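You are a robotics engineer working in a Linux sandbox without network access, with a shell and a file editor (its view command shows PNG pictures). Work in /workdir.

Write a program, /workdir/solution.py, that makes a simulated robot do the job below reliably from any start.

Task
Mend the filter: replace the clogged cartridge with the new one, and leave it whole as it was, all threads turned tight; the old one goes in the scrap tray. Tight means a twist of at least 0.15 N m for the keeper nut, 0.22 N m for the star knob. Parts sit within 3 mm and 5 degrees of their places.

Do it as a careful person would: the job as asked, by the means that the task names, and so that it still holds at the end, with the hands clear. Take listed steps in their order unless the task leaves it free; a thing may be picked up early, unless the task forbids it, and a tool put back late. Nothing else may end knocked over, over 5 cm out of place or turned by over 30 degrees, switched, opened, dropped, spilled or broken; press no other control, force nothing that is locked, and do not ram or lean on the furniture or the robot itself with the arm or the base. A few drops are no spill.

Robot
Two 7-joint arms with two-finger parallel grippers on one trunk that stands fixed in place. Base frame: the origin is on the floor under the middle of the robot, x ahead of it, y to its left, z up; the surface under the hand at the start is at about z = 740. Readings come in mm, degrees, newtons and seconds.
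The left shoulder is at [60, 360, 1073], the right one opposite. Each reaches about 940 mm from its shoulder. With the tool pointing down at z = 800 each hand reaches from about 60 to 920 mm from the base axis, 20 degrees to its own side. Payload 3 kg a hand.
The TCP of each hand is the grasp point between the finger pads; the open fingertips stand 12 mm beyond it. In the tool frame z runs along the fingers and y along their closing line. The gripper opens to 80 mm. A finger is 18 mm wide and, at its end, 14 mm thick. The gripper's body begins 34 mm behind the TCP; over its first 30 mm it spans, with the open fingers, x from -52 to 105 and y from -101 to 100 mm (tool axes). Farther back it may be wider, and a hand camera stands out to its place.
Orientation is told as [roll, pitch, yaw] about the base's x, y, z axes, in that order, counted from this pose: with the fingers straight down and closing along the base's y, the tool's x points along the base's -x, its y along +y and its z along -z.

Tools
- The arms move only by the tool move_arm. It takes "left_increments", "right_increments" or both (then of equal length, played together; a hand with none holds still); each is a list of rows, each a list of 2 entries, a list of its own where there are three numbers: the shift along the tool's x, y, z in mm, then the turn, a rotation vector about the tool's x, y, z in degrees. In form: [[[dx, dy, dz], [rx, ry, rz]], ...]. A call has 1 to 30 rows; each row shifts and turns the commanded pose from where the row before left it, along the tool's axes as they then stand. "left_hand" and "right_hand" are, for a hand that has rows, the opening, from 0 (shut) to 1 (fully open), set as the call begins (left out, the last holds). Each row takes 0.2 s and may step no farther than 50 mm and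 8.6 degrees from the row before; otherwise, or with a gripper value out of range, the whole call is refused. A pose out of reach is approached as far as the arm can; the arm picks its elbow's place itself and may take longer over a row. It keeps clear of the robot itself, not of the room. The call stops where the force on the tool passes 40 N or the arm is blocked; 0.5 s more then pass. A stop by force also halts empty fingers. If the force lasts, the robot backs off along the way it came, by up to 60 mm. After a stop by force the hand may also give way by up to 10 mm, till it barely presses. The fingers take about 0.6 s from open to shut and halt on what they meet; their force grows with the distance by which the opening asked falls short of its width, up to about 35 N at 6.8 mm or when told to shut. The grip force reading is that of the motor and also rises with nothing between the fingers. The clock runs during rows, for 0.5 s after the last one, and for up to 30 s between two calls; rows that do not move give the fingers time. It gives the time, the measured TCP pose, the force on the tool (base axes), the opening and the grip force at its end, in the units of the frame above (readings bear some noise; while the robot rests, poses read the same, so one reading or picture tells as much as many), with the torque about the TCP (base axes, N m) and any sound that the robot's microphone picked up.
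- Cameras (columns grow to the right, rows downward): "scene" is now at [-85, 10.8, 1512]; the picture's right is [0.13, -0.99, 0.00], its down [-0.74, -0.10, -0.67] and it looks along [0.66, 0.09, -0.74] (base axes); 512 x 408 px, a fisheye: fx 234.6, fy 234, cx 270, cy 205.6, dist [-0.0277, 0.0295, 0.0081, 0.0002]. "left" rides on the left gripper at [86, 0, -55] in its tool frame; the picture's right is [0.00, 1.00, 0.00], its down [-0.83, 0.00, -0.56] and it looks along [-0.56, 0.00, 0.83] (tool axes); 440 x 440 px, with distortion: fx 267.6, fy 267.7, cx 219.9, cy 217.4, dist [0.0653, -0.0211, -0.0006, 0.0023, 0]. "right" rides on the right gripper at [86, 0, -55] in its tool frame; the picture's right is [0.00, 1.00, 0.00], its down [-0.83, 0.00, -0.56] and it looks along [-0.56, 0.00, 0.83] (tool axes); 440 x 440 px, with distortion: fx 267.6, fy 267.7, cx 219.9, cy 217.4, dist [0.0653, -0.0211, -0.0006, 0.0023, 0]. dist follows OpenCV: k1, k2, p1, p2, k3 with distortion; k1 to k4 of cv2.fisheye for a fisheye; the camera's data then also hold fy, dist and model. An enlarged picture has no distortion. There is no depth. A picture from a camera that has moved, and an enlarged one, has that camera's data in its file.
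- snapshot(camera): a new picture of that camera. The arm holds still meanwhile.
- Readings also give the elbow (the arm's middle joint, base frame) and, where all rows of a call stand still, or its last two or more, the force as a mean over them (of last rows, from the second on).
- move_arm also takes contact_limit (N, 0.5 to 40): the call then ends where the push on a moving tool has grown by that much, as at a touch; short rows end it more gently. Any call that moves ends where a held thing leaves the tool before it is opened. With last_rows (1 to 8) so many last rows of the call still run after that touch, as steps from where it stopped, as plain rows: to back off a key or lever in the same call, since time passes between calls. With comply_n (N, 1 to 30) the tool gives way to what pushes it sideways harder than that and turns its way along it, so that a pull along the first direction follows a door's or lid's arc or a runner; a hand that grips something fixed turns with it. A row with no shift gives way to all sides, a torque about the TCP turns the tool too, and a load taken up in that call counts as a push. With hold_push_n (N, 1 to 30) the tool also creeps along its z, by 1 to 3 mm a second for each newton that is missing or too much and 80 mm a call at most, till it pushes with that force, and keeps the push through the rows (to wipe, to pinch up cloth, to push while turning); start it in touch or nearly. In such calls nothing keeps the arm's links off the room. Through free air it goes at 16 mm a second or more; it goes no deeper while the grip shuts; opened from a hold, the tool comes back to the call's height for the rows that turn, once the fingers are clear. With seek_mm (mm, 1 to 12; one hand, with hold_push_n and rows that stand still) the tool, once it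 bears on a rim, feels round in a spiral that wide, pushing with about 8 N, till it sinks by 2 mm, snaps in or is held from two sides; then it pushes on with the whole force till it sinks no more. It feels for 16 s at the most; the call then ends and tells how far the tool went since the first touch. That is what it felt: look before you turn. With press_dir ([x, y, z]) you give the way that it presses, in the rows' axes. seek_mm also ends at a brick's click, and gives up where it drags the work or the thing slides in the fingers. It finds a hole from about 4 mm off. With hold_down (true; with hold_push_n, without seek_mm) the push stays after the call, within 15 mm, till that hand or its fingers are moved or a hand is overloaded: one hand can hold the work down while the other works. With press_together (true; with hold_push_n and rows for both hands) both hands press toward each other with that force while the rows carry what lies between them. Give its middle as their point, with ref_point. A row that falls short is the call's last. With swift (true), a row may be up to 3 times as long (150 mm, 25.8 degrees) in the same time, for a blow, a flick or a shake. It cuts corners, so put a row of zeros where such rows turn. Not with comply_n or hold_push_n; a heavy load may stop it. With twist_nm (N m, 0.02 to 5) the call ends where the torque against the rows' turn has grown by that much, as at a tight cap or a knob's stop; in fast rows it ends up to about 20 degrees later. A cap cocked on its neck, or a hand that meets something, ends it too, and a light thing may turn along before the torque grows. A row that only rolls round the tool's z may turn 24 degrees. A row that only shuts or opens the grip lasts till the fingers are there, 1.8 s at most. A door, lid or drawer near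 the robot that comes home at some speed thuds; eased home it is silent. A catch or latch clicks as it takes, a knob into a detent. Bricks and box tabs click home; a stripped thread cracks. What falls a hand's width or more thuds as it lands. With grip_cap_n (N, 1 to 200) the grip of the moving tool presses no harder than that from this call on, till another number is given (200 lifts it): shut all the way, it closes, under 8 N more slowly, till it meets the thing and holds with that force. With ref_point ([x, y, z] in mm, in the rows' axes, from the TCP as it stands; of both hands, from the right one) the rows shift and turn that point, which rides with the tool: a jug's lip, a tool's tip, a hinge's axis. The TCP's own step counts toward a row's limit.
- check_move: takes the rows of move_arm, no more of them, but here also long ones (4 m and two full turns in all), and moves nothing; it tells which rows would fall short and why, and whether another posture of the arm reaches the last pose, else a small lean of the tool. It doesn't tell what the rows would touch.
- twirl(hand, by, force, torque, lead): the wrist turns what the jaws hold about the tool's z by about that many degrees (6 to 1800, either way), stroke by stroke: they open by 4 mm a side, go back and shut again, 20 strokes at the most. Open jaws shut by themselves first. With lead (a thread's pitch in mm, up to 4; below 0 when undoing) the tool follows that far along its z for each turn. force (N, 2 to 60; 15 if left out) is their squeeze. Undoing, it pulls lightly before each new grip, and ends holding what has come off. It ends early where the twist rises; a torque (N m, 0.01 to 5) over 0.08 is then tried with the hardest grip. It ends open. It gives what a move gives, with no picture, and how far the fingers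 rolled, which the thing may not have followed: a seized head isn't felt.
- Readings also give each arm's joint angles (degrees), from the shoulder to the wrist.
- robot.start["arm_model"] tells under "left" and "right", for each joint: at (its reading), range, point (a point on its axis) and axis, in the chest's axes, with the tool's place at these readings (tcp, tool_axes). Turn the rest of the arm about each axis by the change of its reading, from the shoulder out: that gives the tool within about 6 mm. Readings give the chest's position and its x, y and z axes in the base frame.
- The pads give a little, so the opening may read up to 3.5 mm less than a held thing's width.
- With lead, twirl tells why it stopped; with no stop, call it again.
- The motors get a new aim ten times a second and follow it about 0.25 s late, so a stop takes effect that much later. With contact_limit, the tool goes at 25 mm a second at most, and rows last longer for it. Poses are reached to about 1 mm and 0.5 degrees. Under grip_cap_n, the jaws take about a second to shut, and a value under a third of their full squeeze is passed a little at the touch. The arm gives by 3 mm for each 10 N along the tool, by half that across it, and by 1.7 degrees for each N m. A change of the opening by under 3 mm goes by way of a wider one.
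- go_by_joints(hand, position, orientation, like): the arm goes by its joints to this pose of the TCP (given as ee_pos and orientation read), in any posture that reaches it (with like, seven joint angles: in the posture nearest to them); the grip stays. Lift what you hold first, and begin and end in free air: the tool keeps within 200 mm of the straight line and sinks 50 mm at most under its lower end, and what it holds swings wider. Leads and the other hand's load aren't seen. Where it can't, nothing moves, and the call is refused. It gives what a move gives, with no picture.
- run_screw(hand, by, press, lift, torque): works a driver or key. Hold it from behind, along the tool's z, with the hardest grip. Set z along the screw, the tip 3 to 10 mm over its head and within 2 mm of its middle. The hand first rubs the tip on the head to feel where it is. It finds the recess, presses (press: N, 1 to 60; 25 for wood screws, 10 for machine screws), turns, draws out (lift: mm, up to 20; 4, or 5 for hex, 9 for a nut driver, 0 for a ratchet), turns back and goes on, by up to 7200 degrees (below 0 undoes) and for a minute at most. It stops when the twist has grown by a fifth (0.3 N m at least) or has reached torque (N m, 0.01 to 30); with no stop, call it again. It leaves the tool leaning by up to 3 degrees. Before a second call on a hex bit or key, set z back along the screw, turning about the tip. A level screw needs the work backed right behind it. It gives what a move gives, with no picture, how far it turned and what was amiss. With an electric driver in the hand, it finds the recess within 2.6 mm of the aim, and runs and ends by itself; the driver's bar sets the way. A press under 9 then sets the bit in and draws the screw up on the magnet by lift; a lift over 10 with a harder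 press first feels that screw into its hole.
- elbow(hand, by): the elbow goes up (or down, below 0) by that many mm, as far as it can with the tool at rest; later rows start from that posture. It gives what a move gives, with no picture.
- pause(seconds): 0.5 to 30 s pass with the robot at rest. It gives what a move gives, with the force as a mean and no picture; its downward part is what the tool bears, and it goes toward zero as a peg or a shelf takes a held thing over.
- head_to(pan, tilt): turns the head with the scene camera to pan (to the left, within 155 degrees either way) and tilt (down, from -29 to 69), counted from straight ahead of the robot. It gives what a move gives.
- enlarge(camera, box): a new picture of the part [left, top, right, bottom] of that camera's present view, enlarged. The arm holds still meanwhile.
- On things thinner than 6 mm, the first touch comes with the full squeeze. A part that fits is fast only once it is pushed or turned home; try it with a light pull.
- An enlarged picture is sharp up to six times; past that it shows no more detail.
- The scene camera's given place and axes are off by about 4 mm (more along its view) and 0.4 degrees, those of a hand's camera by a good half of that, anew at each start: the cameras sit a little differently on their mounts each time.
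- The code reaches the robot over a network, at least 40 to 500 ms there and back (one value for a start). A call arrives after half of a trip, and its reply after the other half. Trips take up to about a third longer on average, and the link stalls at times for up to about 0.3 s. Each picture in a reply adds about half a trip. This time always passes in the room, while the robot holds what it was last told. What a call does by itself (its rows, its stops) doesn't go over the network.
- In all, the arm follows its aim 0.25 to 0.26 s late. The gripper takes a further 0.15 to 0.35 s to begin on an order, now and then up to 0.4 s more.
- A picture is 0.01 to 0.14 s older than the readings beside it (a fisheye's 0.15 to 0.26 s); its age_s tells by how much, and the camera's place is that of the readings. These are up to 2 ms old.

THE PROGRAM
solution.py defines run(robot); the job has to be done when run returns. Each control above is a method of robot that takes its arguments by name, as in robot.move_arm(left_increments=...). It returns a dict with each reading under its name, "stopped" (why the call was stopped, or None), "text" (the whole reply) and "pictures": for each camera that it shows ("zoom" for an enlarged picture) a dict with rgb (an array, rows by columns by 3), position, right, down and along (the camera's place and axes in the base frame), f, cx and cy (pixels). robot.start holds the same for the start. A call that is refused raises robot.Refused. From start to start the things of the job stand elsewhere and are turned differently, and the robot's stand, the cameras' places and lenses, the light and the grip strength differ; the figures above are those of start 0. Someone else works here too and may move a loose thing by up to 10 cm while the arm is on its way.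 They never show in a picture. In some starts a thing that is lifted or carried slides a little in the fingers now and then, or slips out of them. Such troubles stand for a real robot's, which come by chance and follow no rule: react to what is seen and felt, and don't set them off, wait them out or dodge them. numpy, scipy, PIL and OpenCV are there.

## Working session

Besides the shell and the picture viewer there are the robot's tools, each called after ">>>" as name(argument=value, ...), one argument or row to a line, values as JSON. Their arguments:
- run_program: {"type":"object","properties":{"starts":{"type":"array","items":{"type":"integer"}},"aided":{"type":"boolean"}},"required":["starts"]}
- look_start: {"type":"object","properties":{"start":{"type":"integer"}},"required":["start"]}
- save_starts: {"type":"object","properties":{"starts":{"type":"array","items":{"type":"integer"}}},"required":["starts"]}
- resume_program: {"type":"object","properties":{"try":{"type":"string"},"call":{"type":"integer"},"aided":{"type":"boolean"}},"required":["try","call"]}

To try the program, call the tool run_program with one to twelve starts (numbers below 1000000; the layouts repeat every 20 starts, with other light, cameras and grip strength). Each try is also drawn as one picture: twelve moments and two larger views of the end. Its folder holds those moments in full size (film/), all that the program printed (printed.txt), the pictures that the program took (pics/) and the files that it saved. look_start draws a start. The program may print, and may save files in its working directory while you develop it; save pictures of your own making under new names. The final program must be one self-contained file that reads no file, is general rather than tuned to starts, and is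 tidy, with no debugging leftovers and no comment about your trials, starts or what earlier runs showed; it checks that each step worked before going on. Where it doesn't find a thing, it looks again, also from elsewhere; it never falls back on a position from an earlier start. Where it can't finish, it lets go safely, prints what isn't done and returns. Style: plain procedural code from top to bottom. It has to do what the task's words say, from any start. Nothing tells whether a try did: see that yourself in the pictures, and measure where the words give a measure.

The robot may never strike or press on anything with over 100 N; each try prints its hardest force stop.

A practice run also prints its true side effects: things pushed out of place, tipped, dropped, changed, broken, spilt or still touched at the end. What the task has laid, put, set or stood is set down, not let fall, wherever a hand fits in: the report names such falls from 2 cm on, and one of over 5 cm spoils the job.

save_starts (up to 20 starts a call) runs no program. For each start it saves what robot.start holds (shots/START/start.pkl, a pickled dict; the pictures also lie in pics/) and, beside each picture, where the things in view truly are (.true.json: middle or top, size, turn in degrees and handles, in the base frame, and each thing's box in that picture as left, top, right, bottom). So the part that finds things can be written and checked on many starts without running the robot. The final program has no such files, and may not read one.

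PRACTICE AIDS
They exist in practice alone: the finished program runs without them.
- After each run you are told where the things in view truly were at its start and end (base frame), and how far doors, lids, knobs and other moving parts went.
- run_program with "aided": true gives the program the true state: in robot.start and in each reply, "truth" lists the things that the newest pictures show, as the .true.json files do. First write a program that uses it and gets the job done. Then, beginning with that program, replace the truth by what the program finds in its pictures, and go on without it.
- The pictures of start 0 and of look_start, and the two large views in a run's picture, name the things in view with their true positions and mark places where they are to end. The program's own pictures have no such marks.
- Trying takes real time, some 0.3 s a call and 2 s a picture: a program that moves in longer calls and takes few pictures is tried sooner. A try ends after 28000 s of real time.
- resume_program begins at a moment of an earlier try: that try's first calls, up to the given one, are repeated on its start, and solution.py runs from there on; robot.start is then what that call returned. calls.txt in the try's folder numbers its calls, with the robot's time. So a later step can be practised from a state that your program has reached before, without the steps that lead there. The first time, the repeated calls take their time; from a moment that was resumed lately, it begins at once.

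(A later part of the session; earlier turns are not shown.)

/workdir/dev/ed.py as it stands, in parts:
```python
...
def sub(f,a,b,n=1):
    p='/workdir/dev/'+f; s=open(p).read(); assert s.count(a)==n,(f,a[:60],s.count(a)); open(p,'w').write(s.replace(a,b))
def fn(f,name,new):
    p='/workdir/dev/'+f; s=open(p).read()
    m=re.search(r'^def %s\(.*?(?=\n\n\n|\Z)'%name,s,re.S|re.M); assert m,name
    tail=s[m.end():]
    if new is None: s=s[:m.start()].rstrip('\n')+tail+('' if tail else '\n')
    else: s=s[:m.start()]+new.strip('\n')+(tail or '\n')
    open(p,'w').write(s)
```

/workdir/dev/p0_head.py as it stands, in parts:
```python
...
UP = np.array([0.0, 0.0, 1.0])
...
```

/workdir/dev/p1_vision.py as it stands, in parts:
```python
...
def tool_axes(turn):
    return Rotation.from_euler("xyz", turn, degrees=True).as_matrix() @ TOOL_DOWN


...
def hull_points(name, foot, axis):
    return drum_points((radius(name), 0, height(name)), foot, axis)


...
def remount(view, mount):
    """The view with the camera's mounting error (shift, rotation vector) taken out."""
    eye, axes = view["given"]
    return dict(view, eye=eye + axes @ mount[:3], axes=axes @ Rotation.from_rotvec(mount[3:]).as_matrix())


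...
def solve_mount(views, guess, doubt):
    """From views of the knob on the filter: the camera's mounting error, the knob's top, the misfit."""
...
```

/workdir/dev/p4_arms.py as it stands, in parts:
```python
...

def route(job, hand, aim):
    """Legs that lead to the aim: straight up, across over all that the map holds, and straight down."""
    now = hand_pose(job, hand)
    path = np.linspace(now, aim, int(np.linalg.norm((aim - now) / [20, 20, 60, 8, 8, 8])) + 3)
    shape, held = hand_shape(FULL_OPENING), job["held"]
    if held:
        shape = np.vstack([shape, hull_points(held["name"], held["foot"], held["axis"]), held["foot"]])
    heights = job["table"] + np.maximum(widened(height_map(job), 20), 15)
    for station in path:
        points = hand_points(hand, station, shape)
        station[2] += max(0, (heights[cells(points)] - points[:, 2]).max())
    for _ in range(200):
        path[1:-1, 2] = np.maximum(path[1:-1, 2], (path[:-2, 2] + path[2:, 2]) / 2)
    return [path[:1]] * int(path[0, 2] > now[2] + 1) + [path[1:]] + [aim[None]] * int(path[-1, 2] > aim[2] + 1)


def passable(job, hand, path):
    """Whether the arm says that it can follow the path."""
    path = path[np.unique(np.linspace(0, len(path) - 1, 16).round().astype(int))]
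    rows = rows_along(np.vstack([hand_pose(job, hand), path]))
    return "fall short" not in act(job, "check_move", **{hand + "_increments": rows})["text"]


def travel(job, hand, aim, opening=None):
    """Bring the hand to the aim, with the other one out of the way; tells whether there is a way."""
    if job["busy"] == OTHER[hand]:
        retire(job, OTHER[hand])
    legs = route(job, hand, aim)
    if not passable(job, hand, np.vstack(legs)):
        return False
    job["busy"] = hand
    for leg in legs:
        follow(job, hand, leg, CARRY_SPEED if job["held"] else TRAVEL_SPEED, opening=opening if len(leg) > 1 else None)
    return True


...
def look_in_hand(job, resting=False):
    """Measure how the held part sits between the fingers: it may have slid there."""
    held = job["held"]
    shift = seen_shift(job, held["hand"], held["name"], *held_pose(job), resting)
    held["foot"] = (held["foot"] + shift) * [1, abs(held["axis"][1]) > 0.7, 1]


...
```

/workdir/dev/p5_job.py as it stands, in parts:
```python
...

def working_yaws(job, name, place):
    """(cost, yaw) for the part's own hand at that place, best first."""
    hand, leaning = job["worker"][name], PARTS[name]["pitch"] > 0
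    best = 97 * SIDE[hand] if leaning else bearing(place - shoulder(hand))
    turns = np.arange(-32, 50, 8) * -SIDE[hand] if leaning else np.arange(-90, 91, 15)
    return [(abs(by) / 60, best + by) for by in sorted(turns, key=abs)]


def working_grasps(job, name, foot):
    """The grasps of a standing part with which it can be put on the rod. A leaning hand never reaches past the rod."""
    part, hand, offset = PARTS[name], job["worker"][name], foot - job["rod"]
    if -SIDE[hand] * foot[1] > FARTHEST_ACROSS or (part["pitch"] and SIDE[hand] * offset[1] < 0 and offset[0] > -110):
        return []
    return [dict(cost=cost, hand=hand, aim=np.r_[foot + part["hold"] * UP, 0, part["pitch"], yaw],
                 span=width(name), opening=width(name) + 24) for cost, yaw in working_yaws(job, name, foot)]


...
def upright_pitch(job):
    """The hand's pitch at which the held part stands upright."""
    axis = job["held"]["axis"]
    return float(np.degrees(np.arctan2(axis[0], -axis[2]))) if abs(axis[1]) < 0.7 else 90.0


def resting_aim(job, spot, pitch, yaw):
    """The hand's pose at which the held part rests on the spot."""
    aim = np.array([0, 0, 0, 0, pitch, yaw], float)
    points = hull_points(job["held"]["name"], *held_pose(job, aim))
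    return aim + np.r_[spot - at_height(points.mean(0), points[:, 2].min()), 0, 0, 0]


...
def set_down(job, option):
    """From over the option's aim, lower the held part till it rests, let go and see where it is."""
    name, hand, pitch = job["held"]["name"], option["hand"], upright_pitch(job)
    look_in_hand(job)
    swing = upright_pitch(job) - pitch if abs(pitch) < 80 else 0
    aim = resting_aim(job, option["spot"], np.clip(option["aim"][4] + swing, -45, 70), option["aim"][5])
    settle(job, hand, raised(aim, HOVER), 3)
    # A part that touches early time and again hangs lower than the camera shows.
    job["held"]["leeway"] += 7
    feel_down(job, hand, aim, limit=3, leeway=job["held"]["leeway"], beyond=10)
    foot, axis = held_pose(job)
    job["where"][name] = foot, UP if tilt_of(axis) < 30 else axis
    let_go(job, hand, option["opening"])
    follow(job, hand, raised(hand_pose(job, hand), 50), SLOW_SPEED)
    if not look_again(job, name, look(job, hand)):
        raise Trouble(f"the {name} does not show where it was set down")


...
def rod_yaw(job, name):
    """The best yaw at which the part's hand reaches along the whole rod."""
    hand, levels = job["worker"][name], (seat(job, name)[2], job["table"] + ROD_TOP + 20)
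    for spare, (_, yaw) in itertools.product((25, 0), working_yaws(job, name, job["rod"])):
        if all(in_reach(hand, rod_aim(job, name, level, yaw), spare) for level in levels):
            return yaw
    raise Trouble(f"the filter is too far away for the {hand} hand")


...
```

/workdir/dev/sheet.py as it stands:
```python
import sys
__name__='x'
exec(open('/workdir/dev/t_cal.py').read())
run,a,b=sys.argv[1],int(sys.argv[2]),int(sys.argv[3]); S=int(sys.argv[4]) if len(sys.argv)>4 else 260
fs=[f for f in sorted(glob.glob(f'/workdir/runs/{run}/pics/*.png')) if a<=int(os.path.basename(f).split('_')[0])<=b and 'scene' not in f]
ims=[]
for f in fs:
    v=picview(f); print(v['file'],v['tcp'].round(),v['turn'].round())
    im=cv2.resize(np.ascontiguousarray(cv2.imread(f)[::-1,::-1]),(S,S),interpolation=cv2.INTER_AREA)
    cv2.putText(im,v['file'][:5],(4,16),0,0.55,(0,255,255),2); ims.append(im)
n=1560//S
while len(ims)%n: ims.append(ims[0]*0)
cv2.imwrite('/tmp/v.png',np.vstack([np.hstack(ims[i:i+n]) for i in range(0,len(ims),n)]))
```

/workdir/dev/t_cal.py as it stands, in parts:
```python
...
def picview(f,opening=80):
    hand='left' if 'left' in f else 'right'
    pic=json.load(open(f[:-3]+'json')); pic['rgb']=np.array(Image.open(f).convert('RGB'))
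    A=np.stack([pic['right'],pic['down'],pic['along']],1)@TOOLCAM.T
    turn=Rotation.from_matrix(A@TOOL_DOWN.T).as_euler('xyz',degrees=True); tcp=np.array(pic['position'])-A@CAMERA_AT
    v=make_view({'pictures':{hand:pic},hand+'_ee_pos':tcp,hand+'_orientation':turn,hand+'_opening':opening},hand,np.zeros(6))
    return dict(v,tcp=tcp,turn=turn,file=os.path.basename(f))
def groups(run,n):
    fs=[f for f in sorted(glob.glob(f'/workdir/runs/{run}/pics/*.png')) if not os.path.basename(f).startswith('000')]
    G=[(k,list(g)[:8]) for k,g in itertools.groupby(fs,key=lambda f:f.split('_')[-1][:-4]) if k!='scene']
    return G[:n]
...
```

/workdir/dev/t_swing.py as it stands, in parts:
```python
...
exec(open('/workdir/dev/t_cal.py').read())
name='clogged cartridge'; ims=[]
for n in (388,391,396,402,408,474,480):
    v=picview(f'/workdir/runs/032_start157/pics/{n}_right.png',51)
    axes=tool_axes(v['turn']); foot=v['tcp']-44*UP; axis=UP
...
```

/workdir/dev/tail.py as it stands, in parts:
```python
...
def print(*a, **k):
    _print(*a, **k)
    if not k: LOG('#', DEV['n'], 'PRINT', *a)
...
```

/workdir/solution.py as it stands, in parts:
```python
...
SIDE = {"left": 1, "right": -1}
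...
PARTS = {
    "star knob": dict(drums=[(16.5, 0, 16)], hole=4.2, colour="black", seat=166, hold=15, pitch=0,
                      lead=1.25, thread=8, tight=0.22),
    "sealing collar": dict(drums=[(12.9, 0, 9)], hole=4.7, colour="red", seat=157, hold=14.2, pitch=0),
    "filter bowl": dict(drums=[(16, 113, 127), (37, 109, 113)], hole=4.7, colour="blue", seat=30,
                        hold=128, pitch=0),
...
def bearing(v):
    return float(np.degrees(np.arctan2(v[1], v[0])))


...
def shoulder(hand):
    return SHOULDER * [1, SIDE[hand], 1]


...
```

View /tmp/v.png

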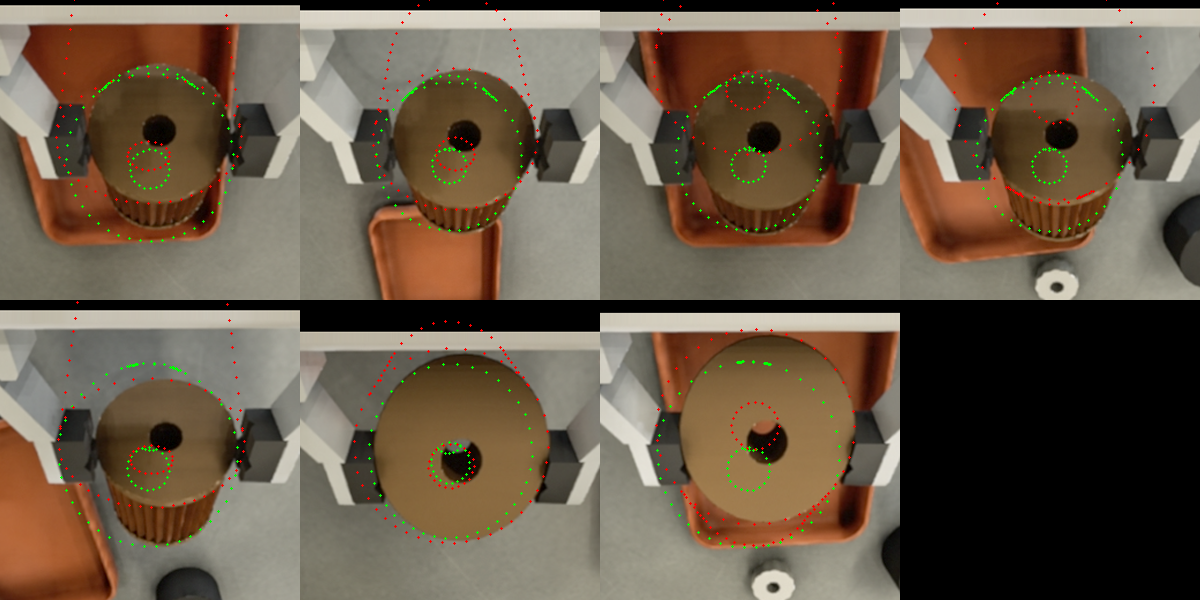

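```bash
cd /workdir; python3 - <<'E'
s=open('dev/t_swing.py').read()
s=s.replace("name='clogged cartridge'; ims=[]","""name='clogged cartridge'; ims=[]
k,fs=groups('032_start157',1)[0]; V=[picview(f) for f in fs]; guess=np.mean([v['tcp'] for v in V[2:]],0)-32*UP
M,t,mis=solve_mount(V,guess,10); print(k,M,t,mis)""")
s=s.replace("right.png',51)","right.png',51); v=remount(v,M)")
open('dev/t_swing.py','w').write(s)
E
python3 dev/t_swing.py
```

```text
right [ 4.5  -1.58 -5.62 -0.    0.    0.  ] [634.98 100.36 921.75] 0.38798770209167716
388 [(array([  0.2,   2.2, -13.8]), np.float64(0.4)), (array([  0.2,   2.2, -13.9]), np.float64(0.4))]
     -36 [ -0.    2.6 -17.4] 0.38 low -23.0
     -24 [ -0.    5.3 -30.5] 0.38 low -36.7
     -12 [  0.2   6.9 -18.8] 0.4 low -23.1
     12 [  0.    3.3 -20.3] 0.44 low -24.6
     24 [  0.2   3.6 -22.5] 0.48 low -28.7
     36 [ -0.    2.7 -18.9] 0.6 low -24.5
391 [(array([ 1. ,  7.9, -6.6]), np.float64(0.39)), (array([  1.7,   8. , -29.2]), np.float64(0.44))]
     -36 [  0.1   3.2 -32.9] 0.39 low -38.5
     -24 [  0.5   5.5 -26.4] 0.41 low -32.6
     -12 [  0.4   7.3 -20.2] 0.45 low -24.5
     12 [ -0.    2.6 -19.3] 0.44 low -23.6
     24 [ -0.1   3.2 -21.9] 0.48 low -28.1
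     36 [ -0.    3.2 -20. ] 0.66 low -25.7
396 [(array([  0.2,   2. , -13.8]), np.float64(0.4)), (array([  0.9,   7.3, -26.7]), np.float64(0.41))]
     -36 [ -0.1   3.2 -19.4] 0.34 low -25.0
     -24 [ -0.2   5.1 -30.4] 0.34 low -36.6
     -12 [ 1.  -4.5  6.6] 0.37 low 2.3
     12 [  0.    3.1 -20.4] 0.43 low -24.7
     24 [  0.1   3.3 -22.2] 0.5 low -28.4
     36 [ -0.    2.5 -19. ] 0.61 low -24.7
402 [(array([ 0.7,  9.3, -2.3]), np.float64(0.35)), (array([ -0. ,   3.3, -17.8]), np.float64(0.41))]
     -36 [  0.3   4.6 -27.6] 0.39 low -33.2
     -24 [ -0.1   7.  -18.5] 0.38 low -24.7
     -12 [  0.3   8.3 -22.6] 0.38 low -26.9
     12 [  0.1   2.  -18.4] 0.42 low -22.7
     24 [ -0.1   3.5 -23.5] 0.42 low -29.7
     36 [  0.1   3.9 -23. ] 0.47 low -28.6
408 [(array([ 0.5,  9.9, -0.9]), np.float64(0.42)), (array([ -0.1,   3.7, -19.3]), np.float64(0.39))]
     -36 [  0.2   5.5 -29.2] 0.39 low -34.8
     -24 [  0.8   7.9 -14.9] 0.36 low -21.1
     -12 [  1.3   9.6 -27.5] 0.33 low -31.8
     12 [  0.2   1.  -16.7] 0.43 low -21.0
     24 [ -0.2   2.5 -21.9] 0.42 low -28.1
     36 [  0.    3.7 -23.1] 0.45 low -28.8
474 [(array([ 0. , -0.6,  1.3]), np.float64(0.85)), (array([-0.6,  4.4, -8.8]), np.float64(0.34))]
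     -36 [ -0.2  -5.2 -13.5] 0.36 low -19.2
     -24 [ 0.1 -2.  -3.5] 0.38 low -9.7
     -12 [ 0.1 -0.5  1.1] 0.53 low -3.2
     12 [-0.1 -1.6  0.4] 0.62 low -3.9
     24 [-0.2 -3.4  1.4] 0.62 low -4.8
     36 [ 0.1 -0.8 -3. ] 0.43 low -8.6
480 [(array([-0.1, -0.6,  1.4]), np.float64(0.78)), (array([-1.4,  4.5, -8.9]), np.float64(0.31))]
     -36 [ 0.5 -1.   9.6] 0.35 low 3.9
     -24 [-0.2  0.2  1.4] 0.39 low -4.8
     -12 [-0.3 -0.3  1.6] 0.51 low -2.7
     12 [ 0.1 -1.6 -0.1] 0.56 low -4.4
     24 [ 0.2 -2.7  0.3] 0.55 low -5.9
     36 [ 0.  -0.5 -3.3] 0.45 low -9.0
1.2362637519836426
```

View /tmp/v.png

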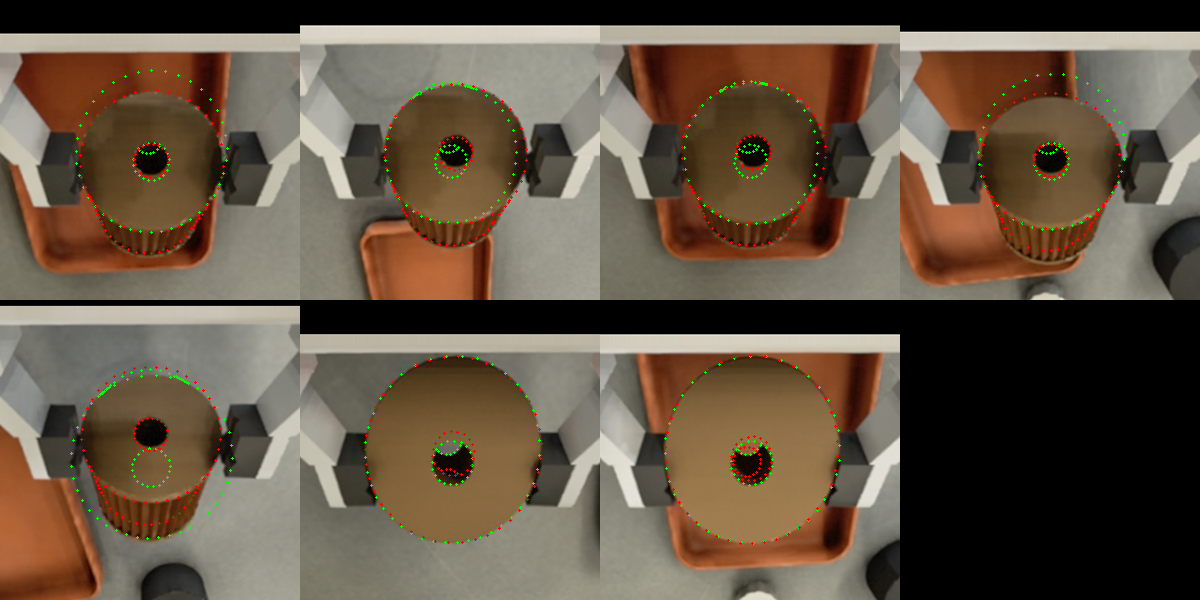

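```bash
cd /workdir; python3 - <<'E'
exec(open('dev/ed.py').read())
import inspect
print(open('dev/ed.py').read())
E
cat dev/build.py; python3 - <<'E'
import json,glob
for f in sorted(glob.glob('/workdir/shots/*/pics/*scene.true.json'),key=lambda f:int(f.split('/')[3]))[:20]:
    t=json.load(open(f)); t=t['things'] if isinstance(t,dict) else t
    print(f.split('/')[3],[ (x.get('middle') or x.get('top') or x.get('center')) for x in t if x['name'] in('star knob',)],end='; ')
E
```

```text
import re
def sub(f,a,b,n=1):
    p='/workdir/dev/'+f; s=open(p).read(); assert s.count(a)==n,(f,a[:60],s.count(a)); open(p,'w').write(s.replace(a,b))
def fn(f,name,new):
    p='/workdir/dev/'+f; s=open(p).read()
    m=re.search(r'^def %s\(.*?(?=\n\n\n|\Z)'%name,s,re.S|re.M); assert m,name
    tail=s[m.end():]
    if new is None: s=s[:m.start()].rstrip('\n')+tail+('' if tail else '\n')
    else: s=s[:m.start()]+new.strip('\n')+(tail or '\n')
    open(p,'w').write(s)

import glob,sys,re
s=''.join(open(f).read() for f in sorted(glob.glob('/workdir/dev/p[0-9]_*.py')))
if len(sys.argv)>1:
    s+=open('/workdir/dev/tail.py').read()+''.join(open(f).read() for f in sys.argv[2:])
else:
    s=''.join(l for l in s.splitlines(True) if not l.strip().startswith('NOTE('))
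s=re.sub(r'\n{4,}','\n\n\n',s)
open('/workdir/solution.py','w').write(s); compile(s,'s','exec'); print(len(s.splitlines()),'lines')
0 [None]; 1 [None]; 2 [None]; 3 [None]; 4 [None]; 5 [None]; 6 [None]; 7 [None]; 8 [None]; 9 [None]; 10 [None]; 11 [None]; 12 [None]; 13 [None]; 14 [None]; 15 [None]; 16 [None]; 17 [None]; 18 [None]; 19 [None]; 
```

```bash
cd /workdir; python3 - <<'E'
exec(open('dev/ed.py').read())
sub('p4_arms.py','''def route(job, hand, aim):
    """Legs that lead to the aim: straight up, across over all that the map holds, and straight down."""
''','''def route(job, hand, aim, wary):
    """Legs that lead to the aim: straight up, across over all that the map holds, and straight down.

    A wary route leaves room for the held part to have slid down till it hangs from the fingertips.
    """
''')
sub('p4_arms.py','''        shape = np.vstack([shape, hull_points(held["name"], held["foot"], held["axis"]), held["foot"]])
''','''        load = np.vstack([hull_points(held["name"], held["foot"], held["axis"]), held["foot"]])
        down = -UP @ tool_axes(now[3:])
        shape = np.vstack([shape, load, load + wary * (16 - min(load @ down)) * down])
''')
sub('p4_arms.py','''    legs = route(job, hand, aim)
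    if not passable(job, hand, np.vstack(legs)):
        return False
''','''    routes = (route(job, hand, aim, wary) for wary in ([True, False] if job["held"] else [False]))
    legs = next((legs for legs in routes if passable(job, hand, np.vstack(legs))), None)
    if legs is None:
        return False
''')
sub('p5_job.py','''    name, hand, pitch = job["held"]["name"], option["hand"], upright_pitch(job)
    look_in_hand(job)
    swing = upright_pitch(job) - pitch if abs(pitch) < 80 else 0
    aim = resting_aim(job, option["spot"], np.clip(option["aim"][4] + swing, -45, 70), option["aim"][5])
''','''    name, hand = job["held"]["name"], option["hand"]
    look_in_hand(job)
    aim = resting_aim(job, option["spot"], *option["aim"][4:])
''')
E
python3 dev/build.py; cat dev/tail.py; ls dev
```

```text
1500 lines


# ---- development harness
import pickle, sys, traceback, time as _time
np.set_printoptions(precision=2, suppress=True, linewidth=250)
DEV = dict(n=0, truth={}, t=0, job=None)
def LOG(*a):
    with open('log.txt', 'a') as f: print(*a, file=f)
def _job():
    f = sys._getframe()
    while f and 'job' not in f.f_locals: f = f.f_back
    return f.f_locals['job'] if f else None
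def _state(job):
    return {k: v for k, v in job.items() if k not in ('robot', 'readings', 'bare', 'top', 'fixed')}
def NOTE(kind, *a):
    if kind in ('loose', 'rod', 'hand', 'rough'):
        n = a[0]; t = DEV['truth'].get(n); out = []
        for s, f, ax, e in a[1]:
            c = f + ax * height(n) / 2
            out.append('%.2f/%.2f %s t%.0f' % (s, e, np.round(c - (t['centre'] if t else 0), 1), tilt_of(ax)))
        LOG('#', DEV['n'], kind, n, ' | '.join(out), 'TRUE', t and (t['centre'], t['tilt']))
    else:
        LOG('#', DEV['n'], kind, *a, *(['t', DEV['t']] if kind == 'step' else []))
    if kind == 'step' and DEV['n']:
        job = _job(); pickle.dump({k: v for k, v in job.items() if k not in ('robot', 'readings')}, open('job%04d.pkl' % DEV['n'], 'wb'))
_print = print
def print(*a, **k):
    _print(*a, **k)
    if not k: LOG('#', DEV['n'], 'PRINT', *a)
class Proxy:
    def __init__(s, r): s.r = r; s.start = r.start; s.Refused = r.Refused
    def __getattr__(s, name):
        def call(**k):
            DEV['n'] += 1
            r = getattr(s.r, name)(**k)
            who = '<'.join(f.name for f in traceback.extract_stack()[-2:-8:-1] if f.name not in ('act', 'play', 'follow', 'run', 'carry_out', 'real_run'))
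            h = 'left' if 'left_increments' in k else 'right' if 'right_increments' in k else None
            DEV['t'] = r.get('time_s', DEV['t'])
            if name == 'check_move':
                if 'short' in r['text']: LOG('#', DEV['n'], 'check', who, r['text'][:170])
            elif name == 'snapshot':
                t = r.get('truth') or []; t = t['things'] if isinstance(t, dict) else t
                DEV['truth'] = {x['name']: x for x in t}
                pickle.dump((k['camera'], dict(_job()['readings'], **r), _state(_job()), who), open('snap%04d.pkl' % DEV['n'], 'wb'))
            elif h:
                LOG(DEV['n'], r['time_s'], who, h[0], r[h + '_ee_pos'], r[h + '_orientation'], 'F', r[h + '_ft_force'], 'Tz', r[h + '_wrist_torque'][2], 'op', r[h + '_opening'], 'J', [int(x) for x in r[h + '_joint angles']], 'STOP ' + r['stopped'][:90] if r['stopped'] else '')
            e = [l for l in r['text'].split('\n') if not l.startswith(('left_', 'right_', 'stopped in', 'chest', 'head', 'time', 'right joints', 'left joints', 'every row', 'truth', 'stops so far', 'hardest press'))]
            if e and name not in ('snapshot', 'check_move'): LOG('#', DEV['n'], 'TEXT', str(e)[:200])
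            return r
        return call
real_run = run
def run(robot):
    try: real_run(Proxy(robot))
    except Exception: LOG('# CRASH', traceback.format_exc()); _print('CRASH', traceback.format_exc()[-500:])
    LOG('# end t', DEV['t'], 'cpu', round(_time.process_time()))
build.py
cand_026.py
cand_032.py
ed.py
env.py
good_017.py
good_021.py
good_022.py
good_026.py
kin.py
lg.py
lib.py
meas.py
mont.py
ortho.py
ov.py
p0_head.py
p1_vision.py
p2_scene.py
p3_map.py
p4_arms.py
p5_job.py
sheet.py
t_cal.py
t_depth.py
t_find.py
t_lane.py
t_loose.py
t_map.py
t_moved.py
t_plan.py
t_scene.py
t_shift.py
t_slides.py
t_swing.py
tail.py
x_lane.py
```

>>> run_program(
  starts=[161,162,163,164,165,166,167,168,169,170],
)

```text
start 161: the program ran to its end; ended at 1725 s after 657 calls; force stops 0; side effects: none; picture: runs/033_start161/film.png
truly, at the start (base frame, mm): new cartridge middle [714.0, 367.0, 765.0], turned 49.0 degrees; carbon block middle [685.0, 50.0, 838.0], turned -90.0 degrees; filter bowl middle [685.0, 50.0, 833.0], turned -90.0 degrees; sealing collar middle [685.0, 50.0, 901.0], turned -90.0 degrees; star knob middle [685.0, 50.0, 914.0], turned -90.0 degrees; clogged cartridge middle [685.0, 50.0, 795.0], turned -90.0 degrees; scrap top [700.0, -220.0, 744.0], turned -90.0 degrees; scrap tray middle [700.0, -220.0, 752.0], turned -90.0 degrees
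truly, at the end (base frame, mm): new cartridge middle [684.0, 51.0, 795.0], turned 47.0 degrees; carbon block middle [685.0, 52.0, 838.0], turned -90.0 degrees; filter bowl middle [686.0, 50.0, 833.0], turned -113.0 degrees; star knob middle [685.0, 50.0, 914.0], turned -81.0 degrees; clogged cartridge middle [700.0, -234.0, 769.0], turned -72.0 degrees; scrap top [700.0, -220.0, 744.0], turned -90.0 degrees
The keeper nut is tight: 0.36 N m.
The star knob is tight: 0.40 N m.
The filter is whole and tight, with the new cartridge; the clogged one is in the tray.

start 162: the program ran to its end; ended at 1460 s after 658 calls; force stops 0; side effects: none; picture: runs/033_start162/film.png
truly, at the start (base frame, mm): new cartridge middle [711.0, 150.0, 765.0], turned -49.0 degrees; carbon block middle [685.0, 50.0, 838.0], turned -90.0 degrees; filter bowl middle [685.0, 50.0, 833.0], turned -90.0 degrees; sealing collar middle [685.0, 50.0, 901.0], turned -90.0 degrees; star knob middle [685.0, 50.0, 914.0], turned -90.0 degrees; clogged cartridge middle [685.0, 50.0, 795.0], turned -90.0 degrees; scrap top [700.0, -220.0, 744.0], turned -90.0 degrees; scrap tray middle [700.0, -220.0, 752.0], turned -90.0 degrees
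truly, at the end (base frame, mm): new cartridge middle [684.0, 50.0, 795.0], turned -50.0 degrees; carbon block middle [685.0, 50.0, 838.0], turned -90.0 degrees; filter bowl middle [686.0, 51.0, 833.0], turned -113.0 degrees; star knob middle [685.0, 50.0, 914.0], turned -87.0 degrees; clogged cartridge middle [699.0, -237.0, 769.0], turned -83.0 degrees; scrap top [700.0, -220.0, 744.0], turned -90.0 degrees
The keeper nut is tight: 0.32 N m.
The star knob is tight: 0.49 N m.
The filter is whole and tight, with the new cartridge; the clogged one is in the tray.

start 163: the program ran to its end; ended at 1458 s after 665 calls; force stops 0; side effects: none; picture: runs/033_start163/film.png
truly, at the start (base frame, mm): new cartridge middle [744.0, 147.0, 765.0], turned -101.0 degrees; carbon block middle [685.0, 0.0, 838.0], turned -90.0 degrees; filter bowl middle [685.0, 0.0, 833.0], turned -90.0 degrees; sealing collar middle [685.0, 0.0, 901.0], turned -90.0 degrees; star knob middle [685.0, 0.0, 914.0], turned -90.0 degrees; clogged cartridge middle [685.0, 0.0, 795.0], turned -90.0 degrees; scrap top [700.0, -270.0, 744.0], turned -90.0 degrees
truly, at the end (base frame, mm): new cartridge middle [685.0, 0.0, 795.0], turned -101.0 degrees; carbon block middle [684.0, 0.0, 838.0], turned -91.0 degrees; filter bowl middle [686.0, 0.0, 833.0], turned -111.0 degrees; sealing collar middle [685.0, 0.0, 901.0], turned -99.0 degrees; star knob middle [685.0, 0.0, 914.0], turned -96.0 degrees; clogged cartridge middle [705.0, -287.0, 769.0], turned -79.0 degrees; scrap top [700.0, -270.0, 744.0], turned -90.0 degrees
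Setback: the star knob slipped out of the fingers.
The keeper nut is tight: 0.36 N m.
The star knob is tight: 0.53 N m.
The filter is whole and tight, with the new cartridge; the clogged one is in the tray.

start 164: the program ran to its end; ended at 1698 s after 702 calls; force stops 0; side effects: none; picture: runs/033_start164/film.png
truly, at the start (base frame, mm): new cartridge middle [678.0, 385.0, 765.0], turned -104.0 degrees; carbon block middle [685.0, 100.0, 838.0], turned -90.0 degrees; filter bowl middle [685.0, 100.0, 833.0], turned -90.0 degrees; sealing collar middle [685.0, 100.0, 901.0], turned -90.0 degrees; star knob middle [685.0, 100.0, 914.0], turned -90.0 degrees; clogged cartridge middle [685.0, 100.0, 795.0], turned -90.0 degrees; scrap top [700.0, -170.0, 744.0], turned -90.0 degrees; scrap tray middle [700.0, -170.0, 752.0], turned -90.0 degrees
truly, at the end (base frame, mm): new cartridge middle [684.0, 101.0, 795.0], turned -112.0 degrees; carbon block middle [685.0, 102.0, 838.0], turned -87.0 degrees; filter bowl middle [685.0, 100.0, 833.0], turned -119.0 degrees; star knob middle [685.0, 100.0, 914.0], turned -86.0 degrees; clogged cartridge middle [698.0, -184.0, 769.0], turned -83.0 degrees; scrap top [700.0, -170.0, 744.0], turned -90.0 degrees
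Setback: the new cartridge slipped out of the fingers.
The keeper nut is tight: 0.41 N m.
The star knob is tight: 0.47 N m.
The filter is whole and tight, with the new cartridge; the clogged one is in the tray.

start 165: the program ran to its end; ended at 1478 s after 677 calls; force stops 0; side effects: none; picture: runs/033_start165/film.png
truly, at the start (base frame, mm): new cartridge middle [512.0, 215.0, 765.0], turned -130.0 degrees; carbon block middle [635.0, 150.0, 838.0], turned -90.0 degrees; filter bowl middle [635.0, 150.0, 833.0], turned -90.0 degrees; sealing collar middle [635.0, 150.0, 901.0], turned -90.0 degrees; star knob middle [635.0, 150.0, 914.0], turned -90.0 degrees; clogged cartridge middle [635.0, 150.0, 795.0], turned -90.0 degrees; scrap top [650.0, -120.0, 744.0], turned -90.0 degrees; scrap tray middle [650.0, -120.0, 752.0], turned -90.0 degrees
truly, at the end (base frame, mm): new cartridge middle [635.0, 151.0, 795.0], turned -131.0 degrees; carbon block middle [635.0, 151.0, 838.0], turned -85.0 degrees; filter bowl middle [636.0, 150.0, 833.0], turned -117.0 degrees; star knob middle [635.0, 150.0, 914.0], turned -93.0 degrees; clogged cartridge middle [648.0, -134.0, 769.0], turned -87.0 degrees; scrap top [650.0, -120.0, 744.0], turned -90.0 degrees
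The keeper nut is tight: 0.35 N m.
The star knob is tight: 0.42 N m.
The filter is whole and tight, with the new cartridge; the clogged one is in the tray.

start 166: the program ran to its end; ended at 1612 s after 709 calls; force stops 0; side effects: none; picture: runs/033_start166/film.png
truly, at the start (base frame, mm): new cartridge middle [625.0, 236.0, 765.0], turned -62.0 degrees; carbon block middle [635.0, 50.0, 838.0], turned -90.0 degrees; filter bowl middle [635.0, 50.0, 833.0], turned -90.0 degrees; sealing collar middle [635.0, 50.0, 901.0], turned -90.0 degrees; star knob middle [635.0, 50.0, 914.0], turned -90.0 degrees; clogged cartridge middle [635.0, 50.0, 795.0], turned -90.0 degrees; scrap top [650.0, -220.0, 744.0], turned -90.0 degrees; leaflet middle [836.0, 374.0, 873.0], turned -76.0 degrees
truly, at the end (base frame, mm): new cartridge middle [634.0, 51.0, 795.0], turned -52.0 degrees; carbon block middle [636.0, 51.0, 838.0], turned -82.0 degrees; filter bowl middle [636.0, 50.0, 833.0], turned -127.0 degrees; star knob middle [635.0, 50.0, 914.0], turned -97.0 degrees; clogged cartridge middle [649.0, -235.0, 769.0], turned -82.0 degrees; scrap top [650.0, -220.0, 744.0], turned -90.0 degrees
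Setback: the new cartridge slipped out of the fingers.
The keeper nut is tight: 0.39 N m.
The star knob is tight: 0.54 N m.
The filter is whole and tight, with the new cartridge; the clogged one is in the tray.

start 167: the program ran to its end; ended at 1626 s after 724 calls; force stops 0; side effects: none; picture: runs/033_start167/film.png
truly, at the start (base frame, mm): new cartridge middle [812.0, 176.0, 765.0], turned -159.0 degrees; carbon block middle [735.0, 50.0, 838.0], turned -90.0 degrees; filter bowl middle [735.0, 50.0, 833.0], turned -90.0 degrees; sealing collar middle [735.0, 50.0, 901.0], turned -90.0 degrees; star knob middle [735.0, 50.0, 914.0], turned -90.0 degrees; clogged cartridge middle [735.0, 50.0, 795.0], turned -90.0 degrees; scrap top [750.0, -220.0, 744.0], turned -90.0 degrees; scrap tray middle [750.0, -220.0, 752.0], turned -90.0 degrees
truly, at the end (base frame, mm): new cartridge middle [734.0, 50.0, 795.0], turned -158.0 degrees; carbon block middle [735.0, 51.0, 838.0], turned -90.0 degrees; filter bowl middle [735.0, 51.0, 833.0], turned -113.0 degrees; star knob middle [735.0, 50.0, 914.0], turned -91.0 degrees; clogged cartridge middle [749.0, -236.0, 769.0], turned -83.0 degrees; scrap top [750.0, -220.0, 744.0], turned -90.0 degrees
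The keeper nut is tight: 0.33 N m.
Setback: the fingers did not get the sealing collar.
The star knob is tight: 0.45 N m.
The filter is whole and tight, with the new cartridge; the clogged one is in the tray.

start 168: the program ran to its end; ended at 1574 s after 689 calls; force stops 0; side effects: none; picture: runs/033_start168/film.png
truly, at the start (base frame, mm): new cartridge middle [792.0, 146.0, 765.0], turned 12.0 degrees; carbon block middle [635.0, 50.0, 838.0], turned -90.0 degrees; filter bowl middle [635.0, 50.0, 833.0], turned -90.0 degrees; sealing collar middle [635.0, 50.0, 901.0], turned -90.0 degrees; star knob middle [635.0, 50.0, 914.0], turned -90.0 degrees; clogged cartridge middle [635.0, 50.0, 795.0], turned -90.0 degrees; scrap top [650.0, -220.0, 744.0], turned -90.0 degrees; scrap tray middle [650.0, -220.0, 752.0], turned -90.0 degrees
truly, at the end (base frame, mm): new cartridge middle [636.0, 49.0, 795.0], turned 11.0 degrees; carbon block middle [635.0, 51.0, 838.0], turned -90.0 degrees; filter bowl middle [636.0, 51.0, 833.0], turned -119.0 degrees; star knob middle [635.0, 50.0, 914.0], turned -97.0 degrees; clogged cartridge middle [651.0, -234.0, 769.0], turned -83.0 degrees; scrap top [650.0, -220.0, 744.0], turned -90.0 degrees
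The keeper nut is tight: 0.40 N m.
The star knob is tight: 0.42 N m.
The filter is whole and tight, with the new cartridge; the clogged one is in the tray.

start 169: the program ran to its end; ended at 1492 s after 687 calls; force stops 0; side effects: none; picture: runs/033_start169/film.png
truly, at the start (base frame, mm): new cartridge middle [627.0, 226.0, 765.0], turned -162.0 degrees; carbon block middle [635.0, 50.0, 838.0], turned -90.0 degrees; filter bowl middle [635.0, 50.0, 833.0], turned -90.0 degrees; sealing collar middle [635.0, 50.0, 901.0], turned -90.0 degrees; star knob middle [635.0, 50.0, 914.0], turned -90.0 degrees; clogged cartridge middle [635.0, 50.0, 795.0], turned -90.0 degrees; scrap top [650.0, -220.0, 744.0], turned -90.0 degrees; scrap tray middle [650.0, -220.0, 752.0], turned -90.0 degrees
truly, at the end (base frame, mm): new cartridge middle [635.0, 51.0, 795.0], turned -161.0 degrees; carbon block middle [635.0, 51.0, 838.0], turned -90.0 degrees; filter bowl middle [636.0, 50.0, 833.0], turned -121.0 degrees; star knob middle [635.0, 50.0, 914.0], turned -83.0 degrees; clogged cartridge middle [651.0, -237.0, 769.0], turned -83.0 degrees; scrap top [650.0, -220.0, 744.0], turned -90.0 degrees
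The keeper nut is tight: 0.33 N m.
The star knob is tight: 0.42 N m.
The filter is whole and tight, with the new cartridge; the clogged one is in the tray.

start 170: the program ran to its end; ended at 1592 s after 649 calls; force stops 0; side effects: none; picture: runs/033_start170/film.png
truly, at the start (base frame, mm): new cartridge middle [684.0, 368.0, 765.0], turned 132.0 degrees; carbon block middle [635.0, 50.0, 838.0], turned -90.0 degrees; filter bowl middle [635.0, 50.0, 833.0], turned -90.0 degrees; sealing collar middle [635.0, 50.0, 901.0], turned -90.0 degrees; star knob middle [635.0, 50.0, 914.0], turned -90.0 degrees; clogged cartridge middle [635.0, 50.0, 795.0], turned -90.0 degrees; scrap top [650.0, -220.0, 744.0], turned -90.0 degrees; scrap tray middle [650.0, -220.0, 752.0], turned -90.0 degrees
truly, at the end (base frame, mm): new cartridge middle [635.0, 51.0, 795.0], turned 135.0 degrees; carbon block middle [636.0, 51.0, 838.0], turned -90.0 degrees; filter bowl middle [636.0, 51.0, 833.0], turned -121.0 degrees; star knob middle [635.0, 50.0, 914.0], turned -95.0 degrees; clogged cartridge middle [650.0, -232.0, 769.0], turned -83.0 degrees; scrap top [650.0, -220.0, 744.0], turned -90.0 degrees
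The keeper nut is tight: 0.37 N m.
The star knob is tight: 0.39 N m.
The filter is whole and tight, with the new cartridge; the clogged one is in the tray.
```

```bash
cd /workdir; cp solution.py dev/good_033.py; ls runs/033_start167/pics | grep png | tail -26 | tr '\n' ' '; a=$(ls runs/033_start167/pics | grep png | tail -20 | head -1 | cut -d_ -f1); python3 dev/sheet.py 033_start167 $a 999 220
```

```text
363_right.png 367_right.png 372_right.png 394_right.png 398_right.png 404_right.png 423_right.png 427_right.png 432_right.png 575_left.png 580_left.png 585_left.png 605_left.png 617_left.png 624_right.png 627_right.png 630_right.png 637_left.png 642_left.png 646_left.png 652_left.png 665_left.png 670_left.png 676_left.png 782_right.png 785_right.png 423_right.png [ 578. -101.  785.] [  -0.   43. -113.]
427_right.png [ 580. -100.  757.] [  -0.   43. -113.]
432_right.png [651.  51. 955.] [  1.  43. -97.]
575_left.png [682. 340. 893.] [ 0. -0. -2.]
580_left.png [682. 341. 868.] [-0. -1. -2.]
585_left.png [ 652.   52. 1067.] [  0.  -1. -25.]
605_left.png [502. 204. 776.] [  0.  -0. -20.]
617_left.png [524. 219. 909.] [ -0.  -0. -17.]
624_right.png [ 690. -246.  930.] [ 0. -0. 10.]
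627_right.png [434. 117. 968.] [-0. -0. 52.]
630_right.png [431. 246. 839.] [ 0. -0. 52.]
637_left.png [442. 257. 776.] [  0.  -1. -15.]
642_left.png [441. 256. 756.] [ -0.  -0. -16.]
646_left.png [652.  52. 954.] [  0.  -0. -25.]
652_left.png [736.  51. 933.] [ -0.  -0. -24.]
665_left.png [584. 198. 784.] [  0.  -1. -17.]
670_left.png [582. 200. 756.] [  0.  -0. -18.]
676_left.png [651.  51. 955.] [  0.  -0. -24.]
782_right.png [ 693. -246.  931.] [-0. -0. 10.]
785_right.png [ 670. -240.  935.] [ 0. -0. 11.]
```

View /tmp/v.png

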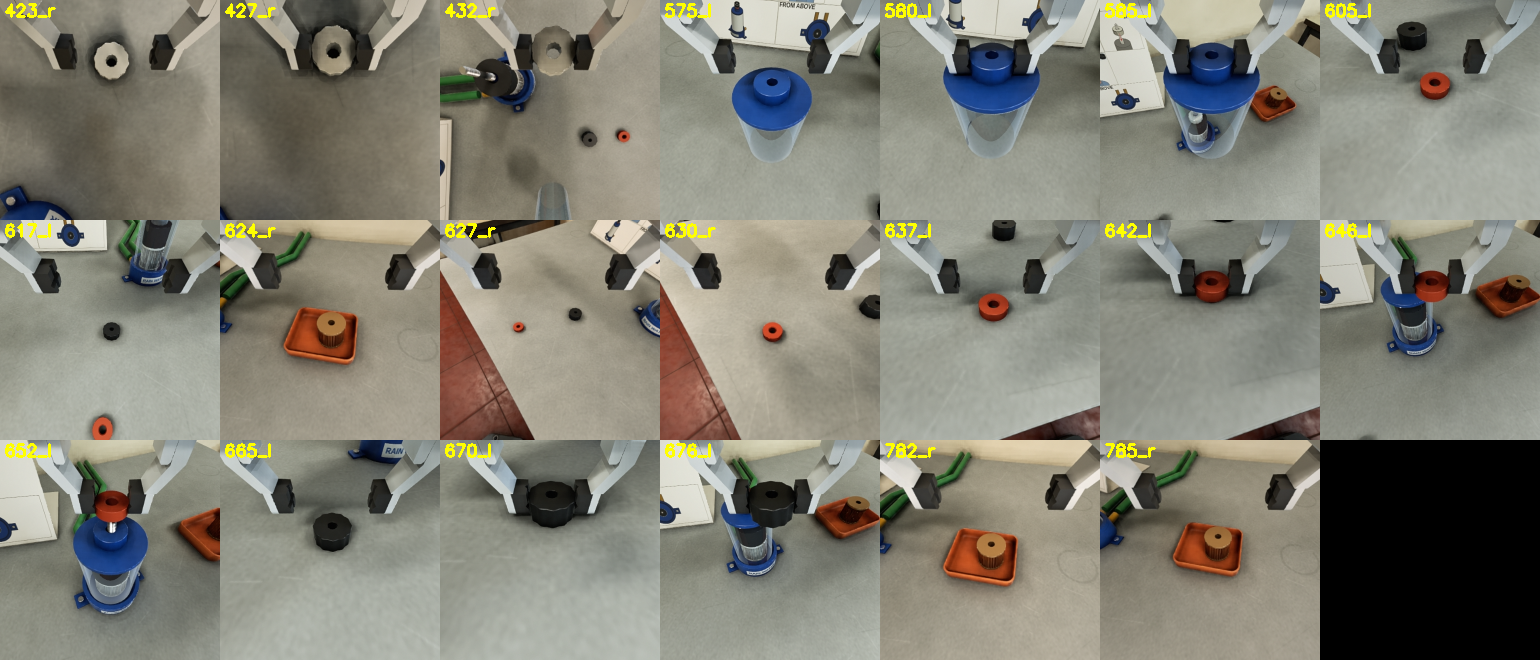

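View /workdir/runs/033_start166/film.png

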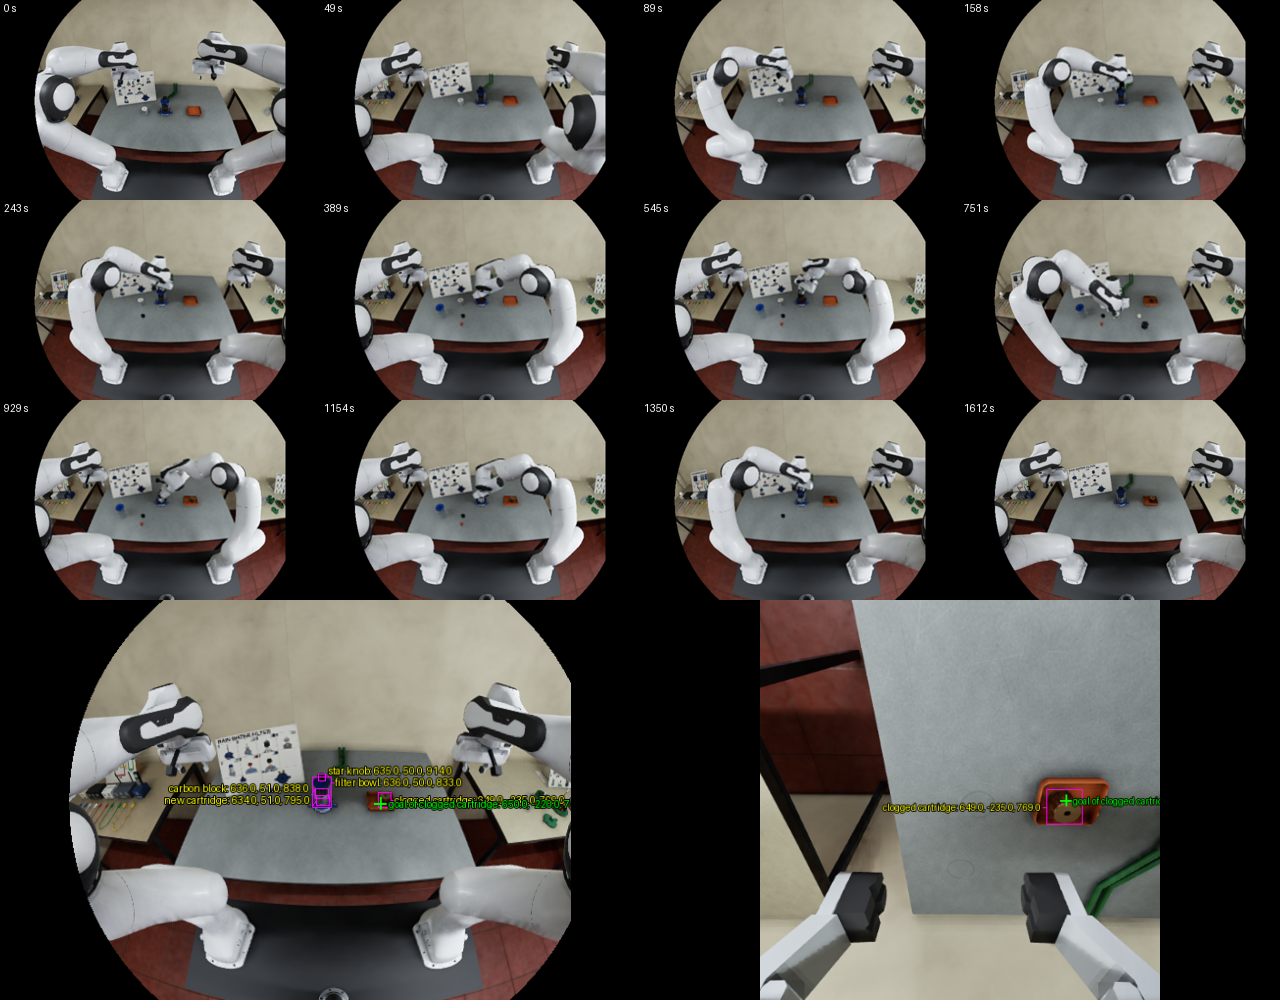

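```bash
cd /workdir; python3 - <<'E'
exec(open('dev/ed.py').read())
fn('p5_job.py','working_yaws','''
def working_yaws(job, name):
    """(cost, yaw) for the part's own hand, best first; the same everywhere, so that a part goes back as it was."""
    hand, leaning = job["worker"][name], PARTS[name]["pitch"] > 0
    best = 97 * SIDE[hand] if leaning else bearing(job["rod"] - shoulder(hand))
    turns = np.arange(-32, 50, 8) * -SIDE[hand] if leaning else np.arange(-90, 91, 15)
    return [(abs(by) / 60, best + by) for by in sorted(turns, key=abs)]
''')
sub('p5_job.py','working_yaws(job, name, foot)','working_yaws(job, name)')
sub('p5_job.py','working_yaws(job, name, job["rod"])','working_yaws(job, name)')
E
grep -n "working_yaws" dev/p*.py; python3 dev/build.py; python3 -m pyflakes solution.py 2>&1 | head; awk 'length>125' solution.py | head
```

```text
dev/p5_job.py:12:def working_yaws(job, name):
dev/p5_job.py:26:                 span=width(name), opening=width(name) + 24) for cost, yaw in working_yaws(job, name)]
dev/p5_job.py:239:    for spare, (_, yaw) in itertools.product((25, 0), working_yaws(job, name)):
1500 lines
python3.13: No module named pyflakes
```

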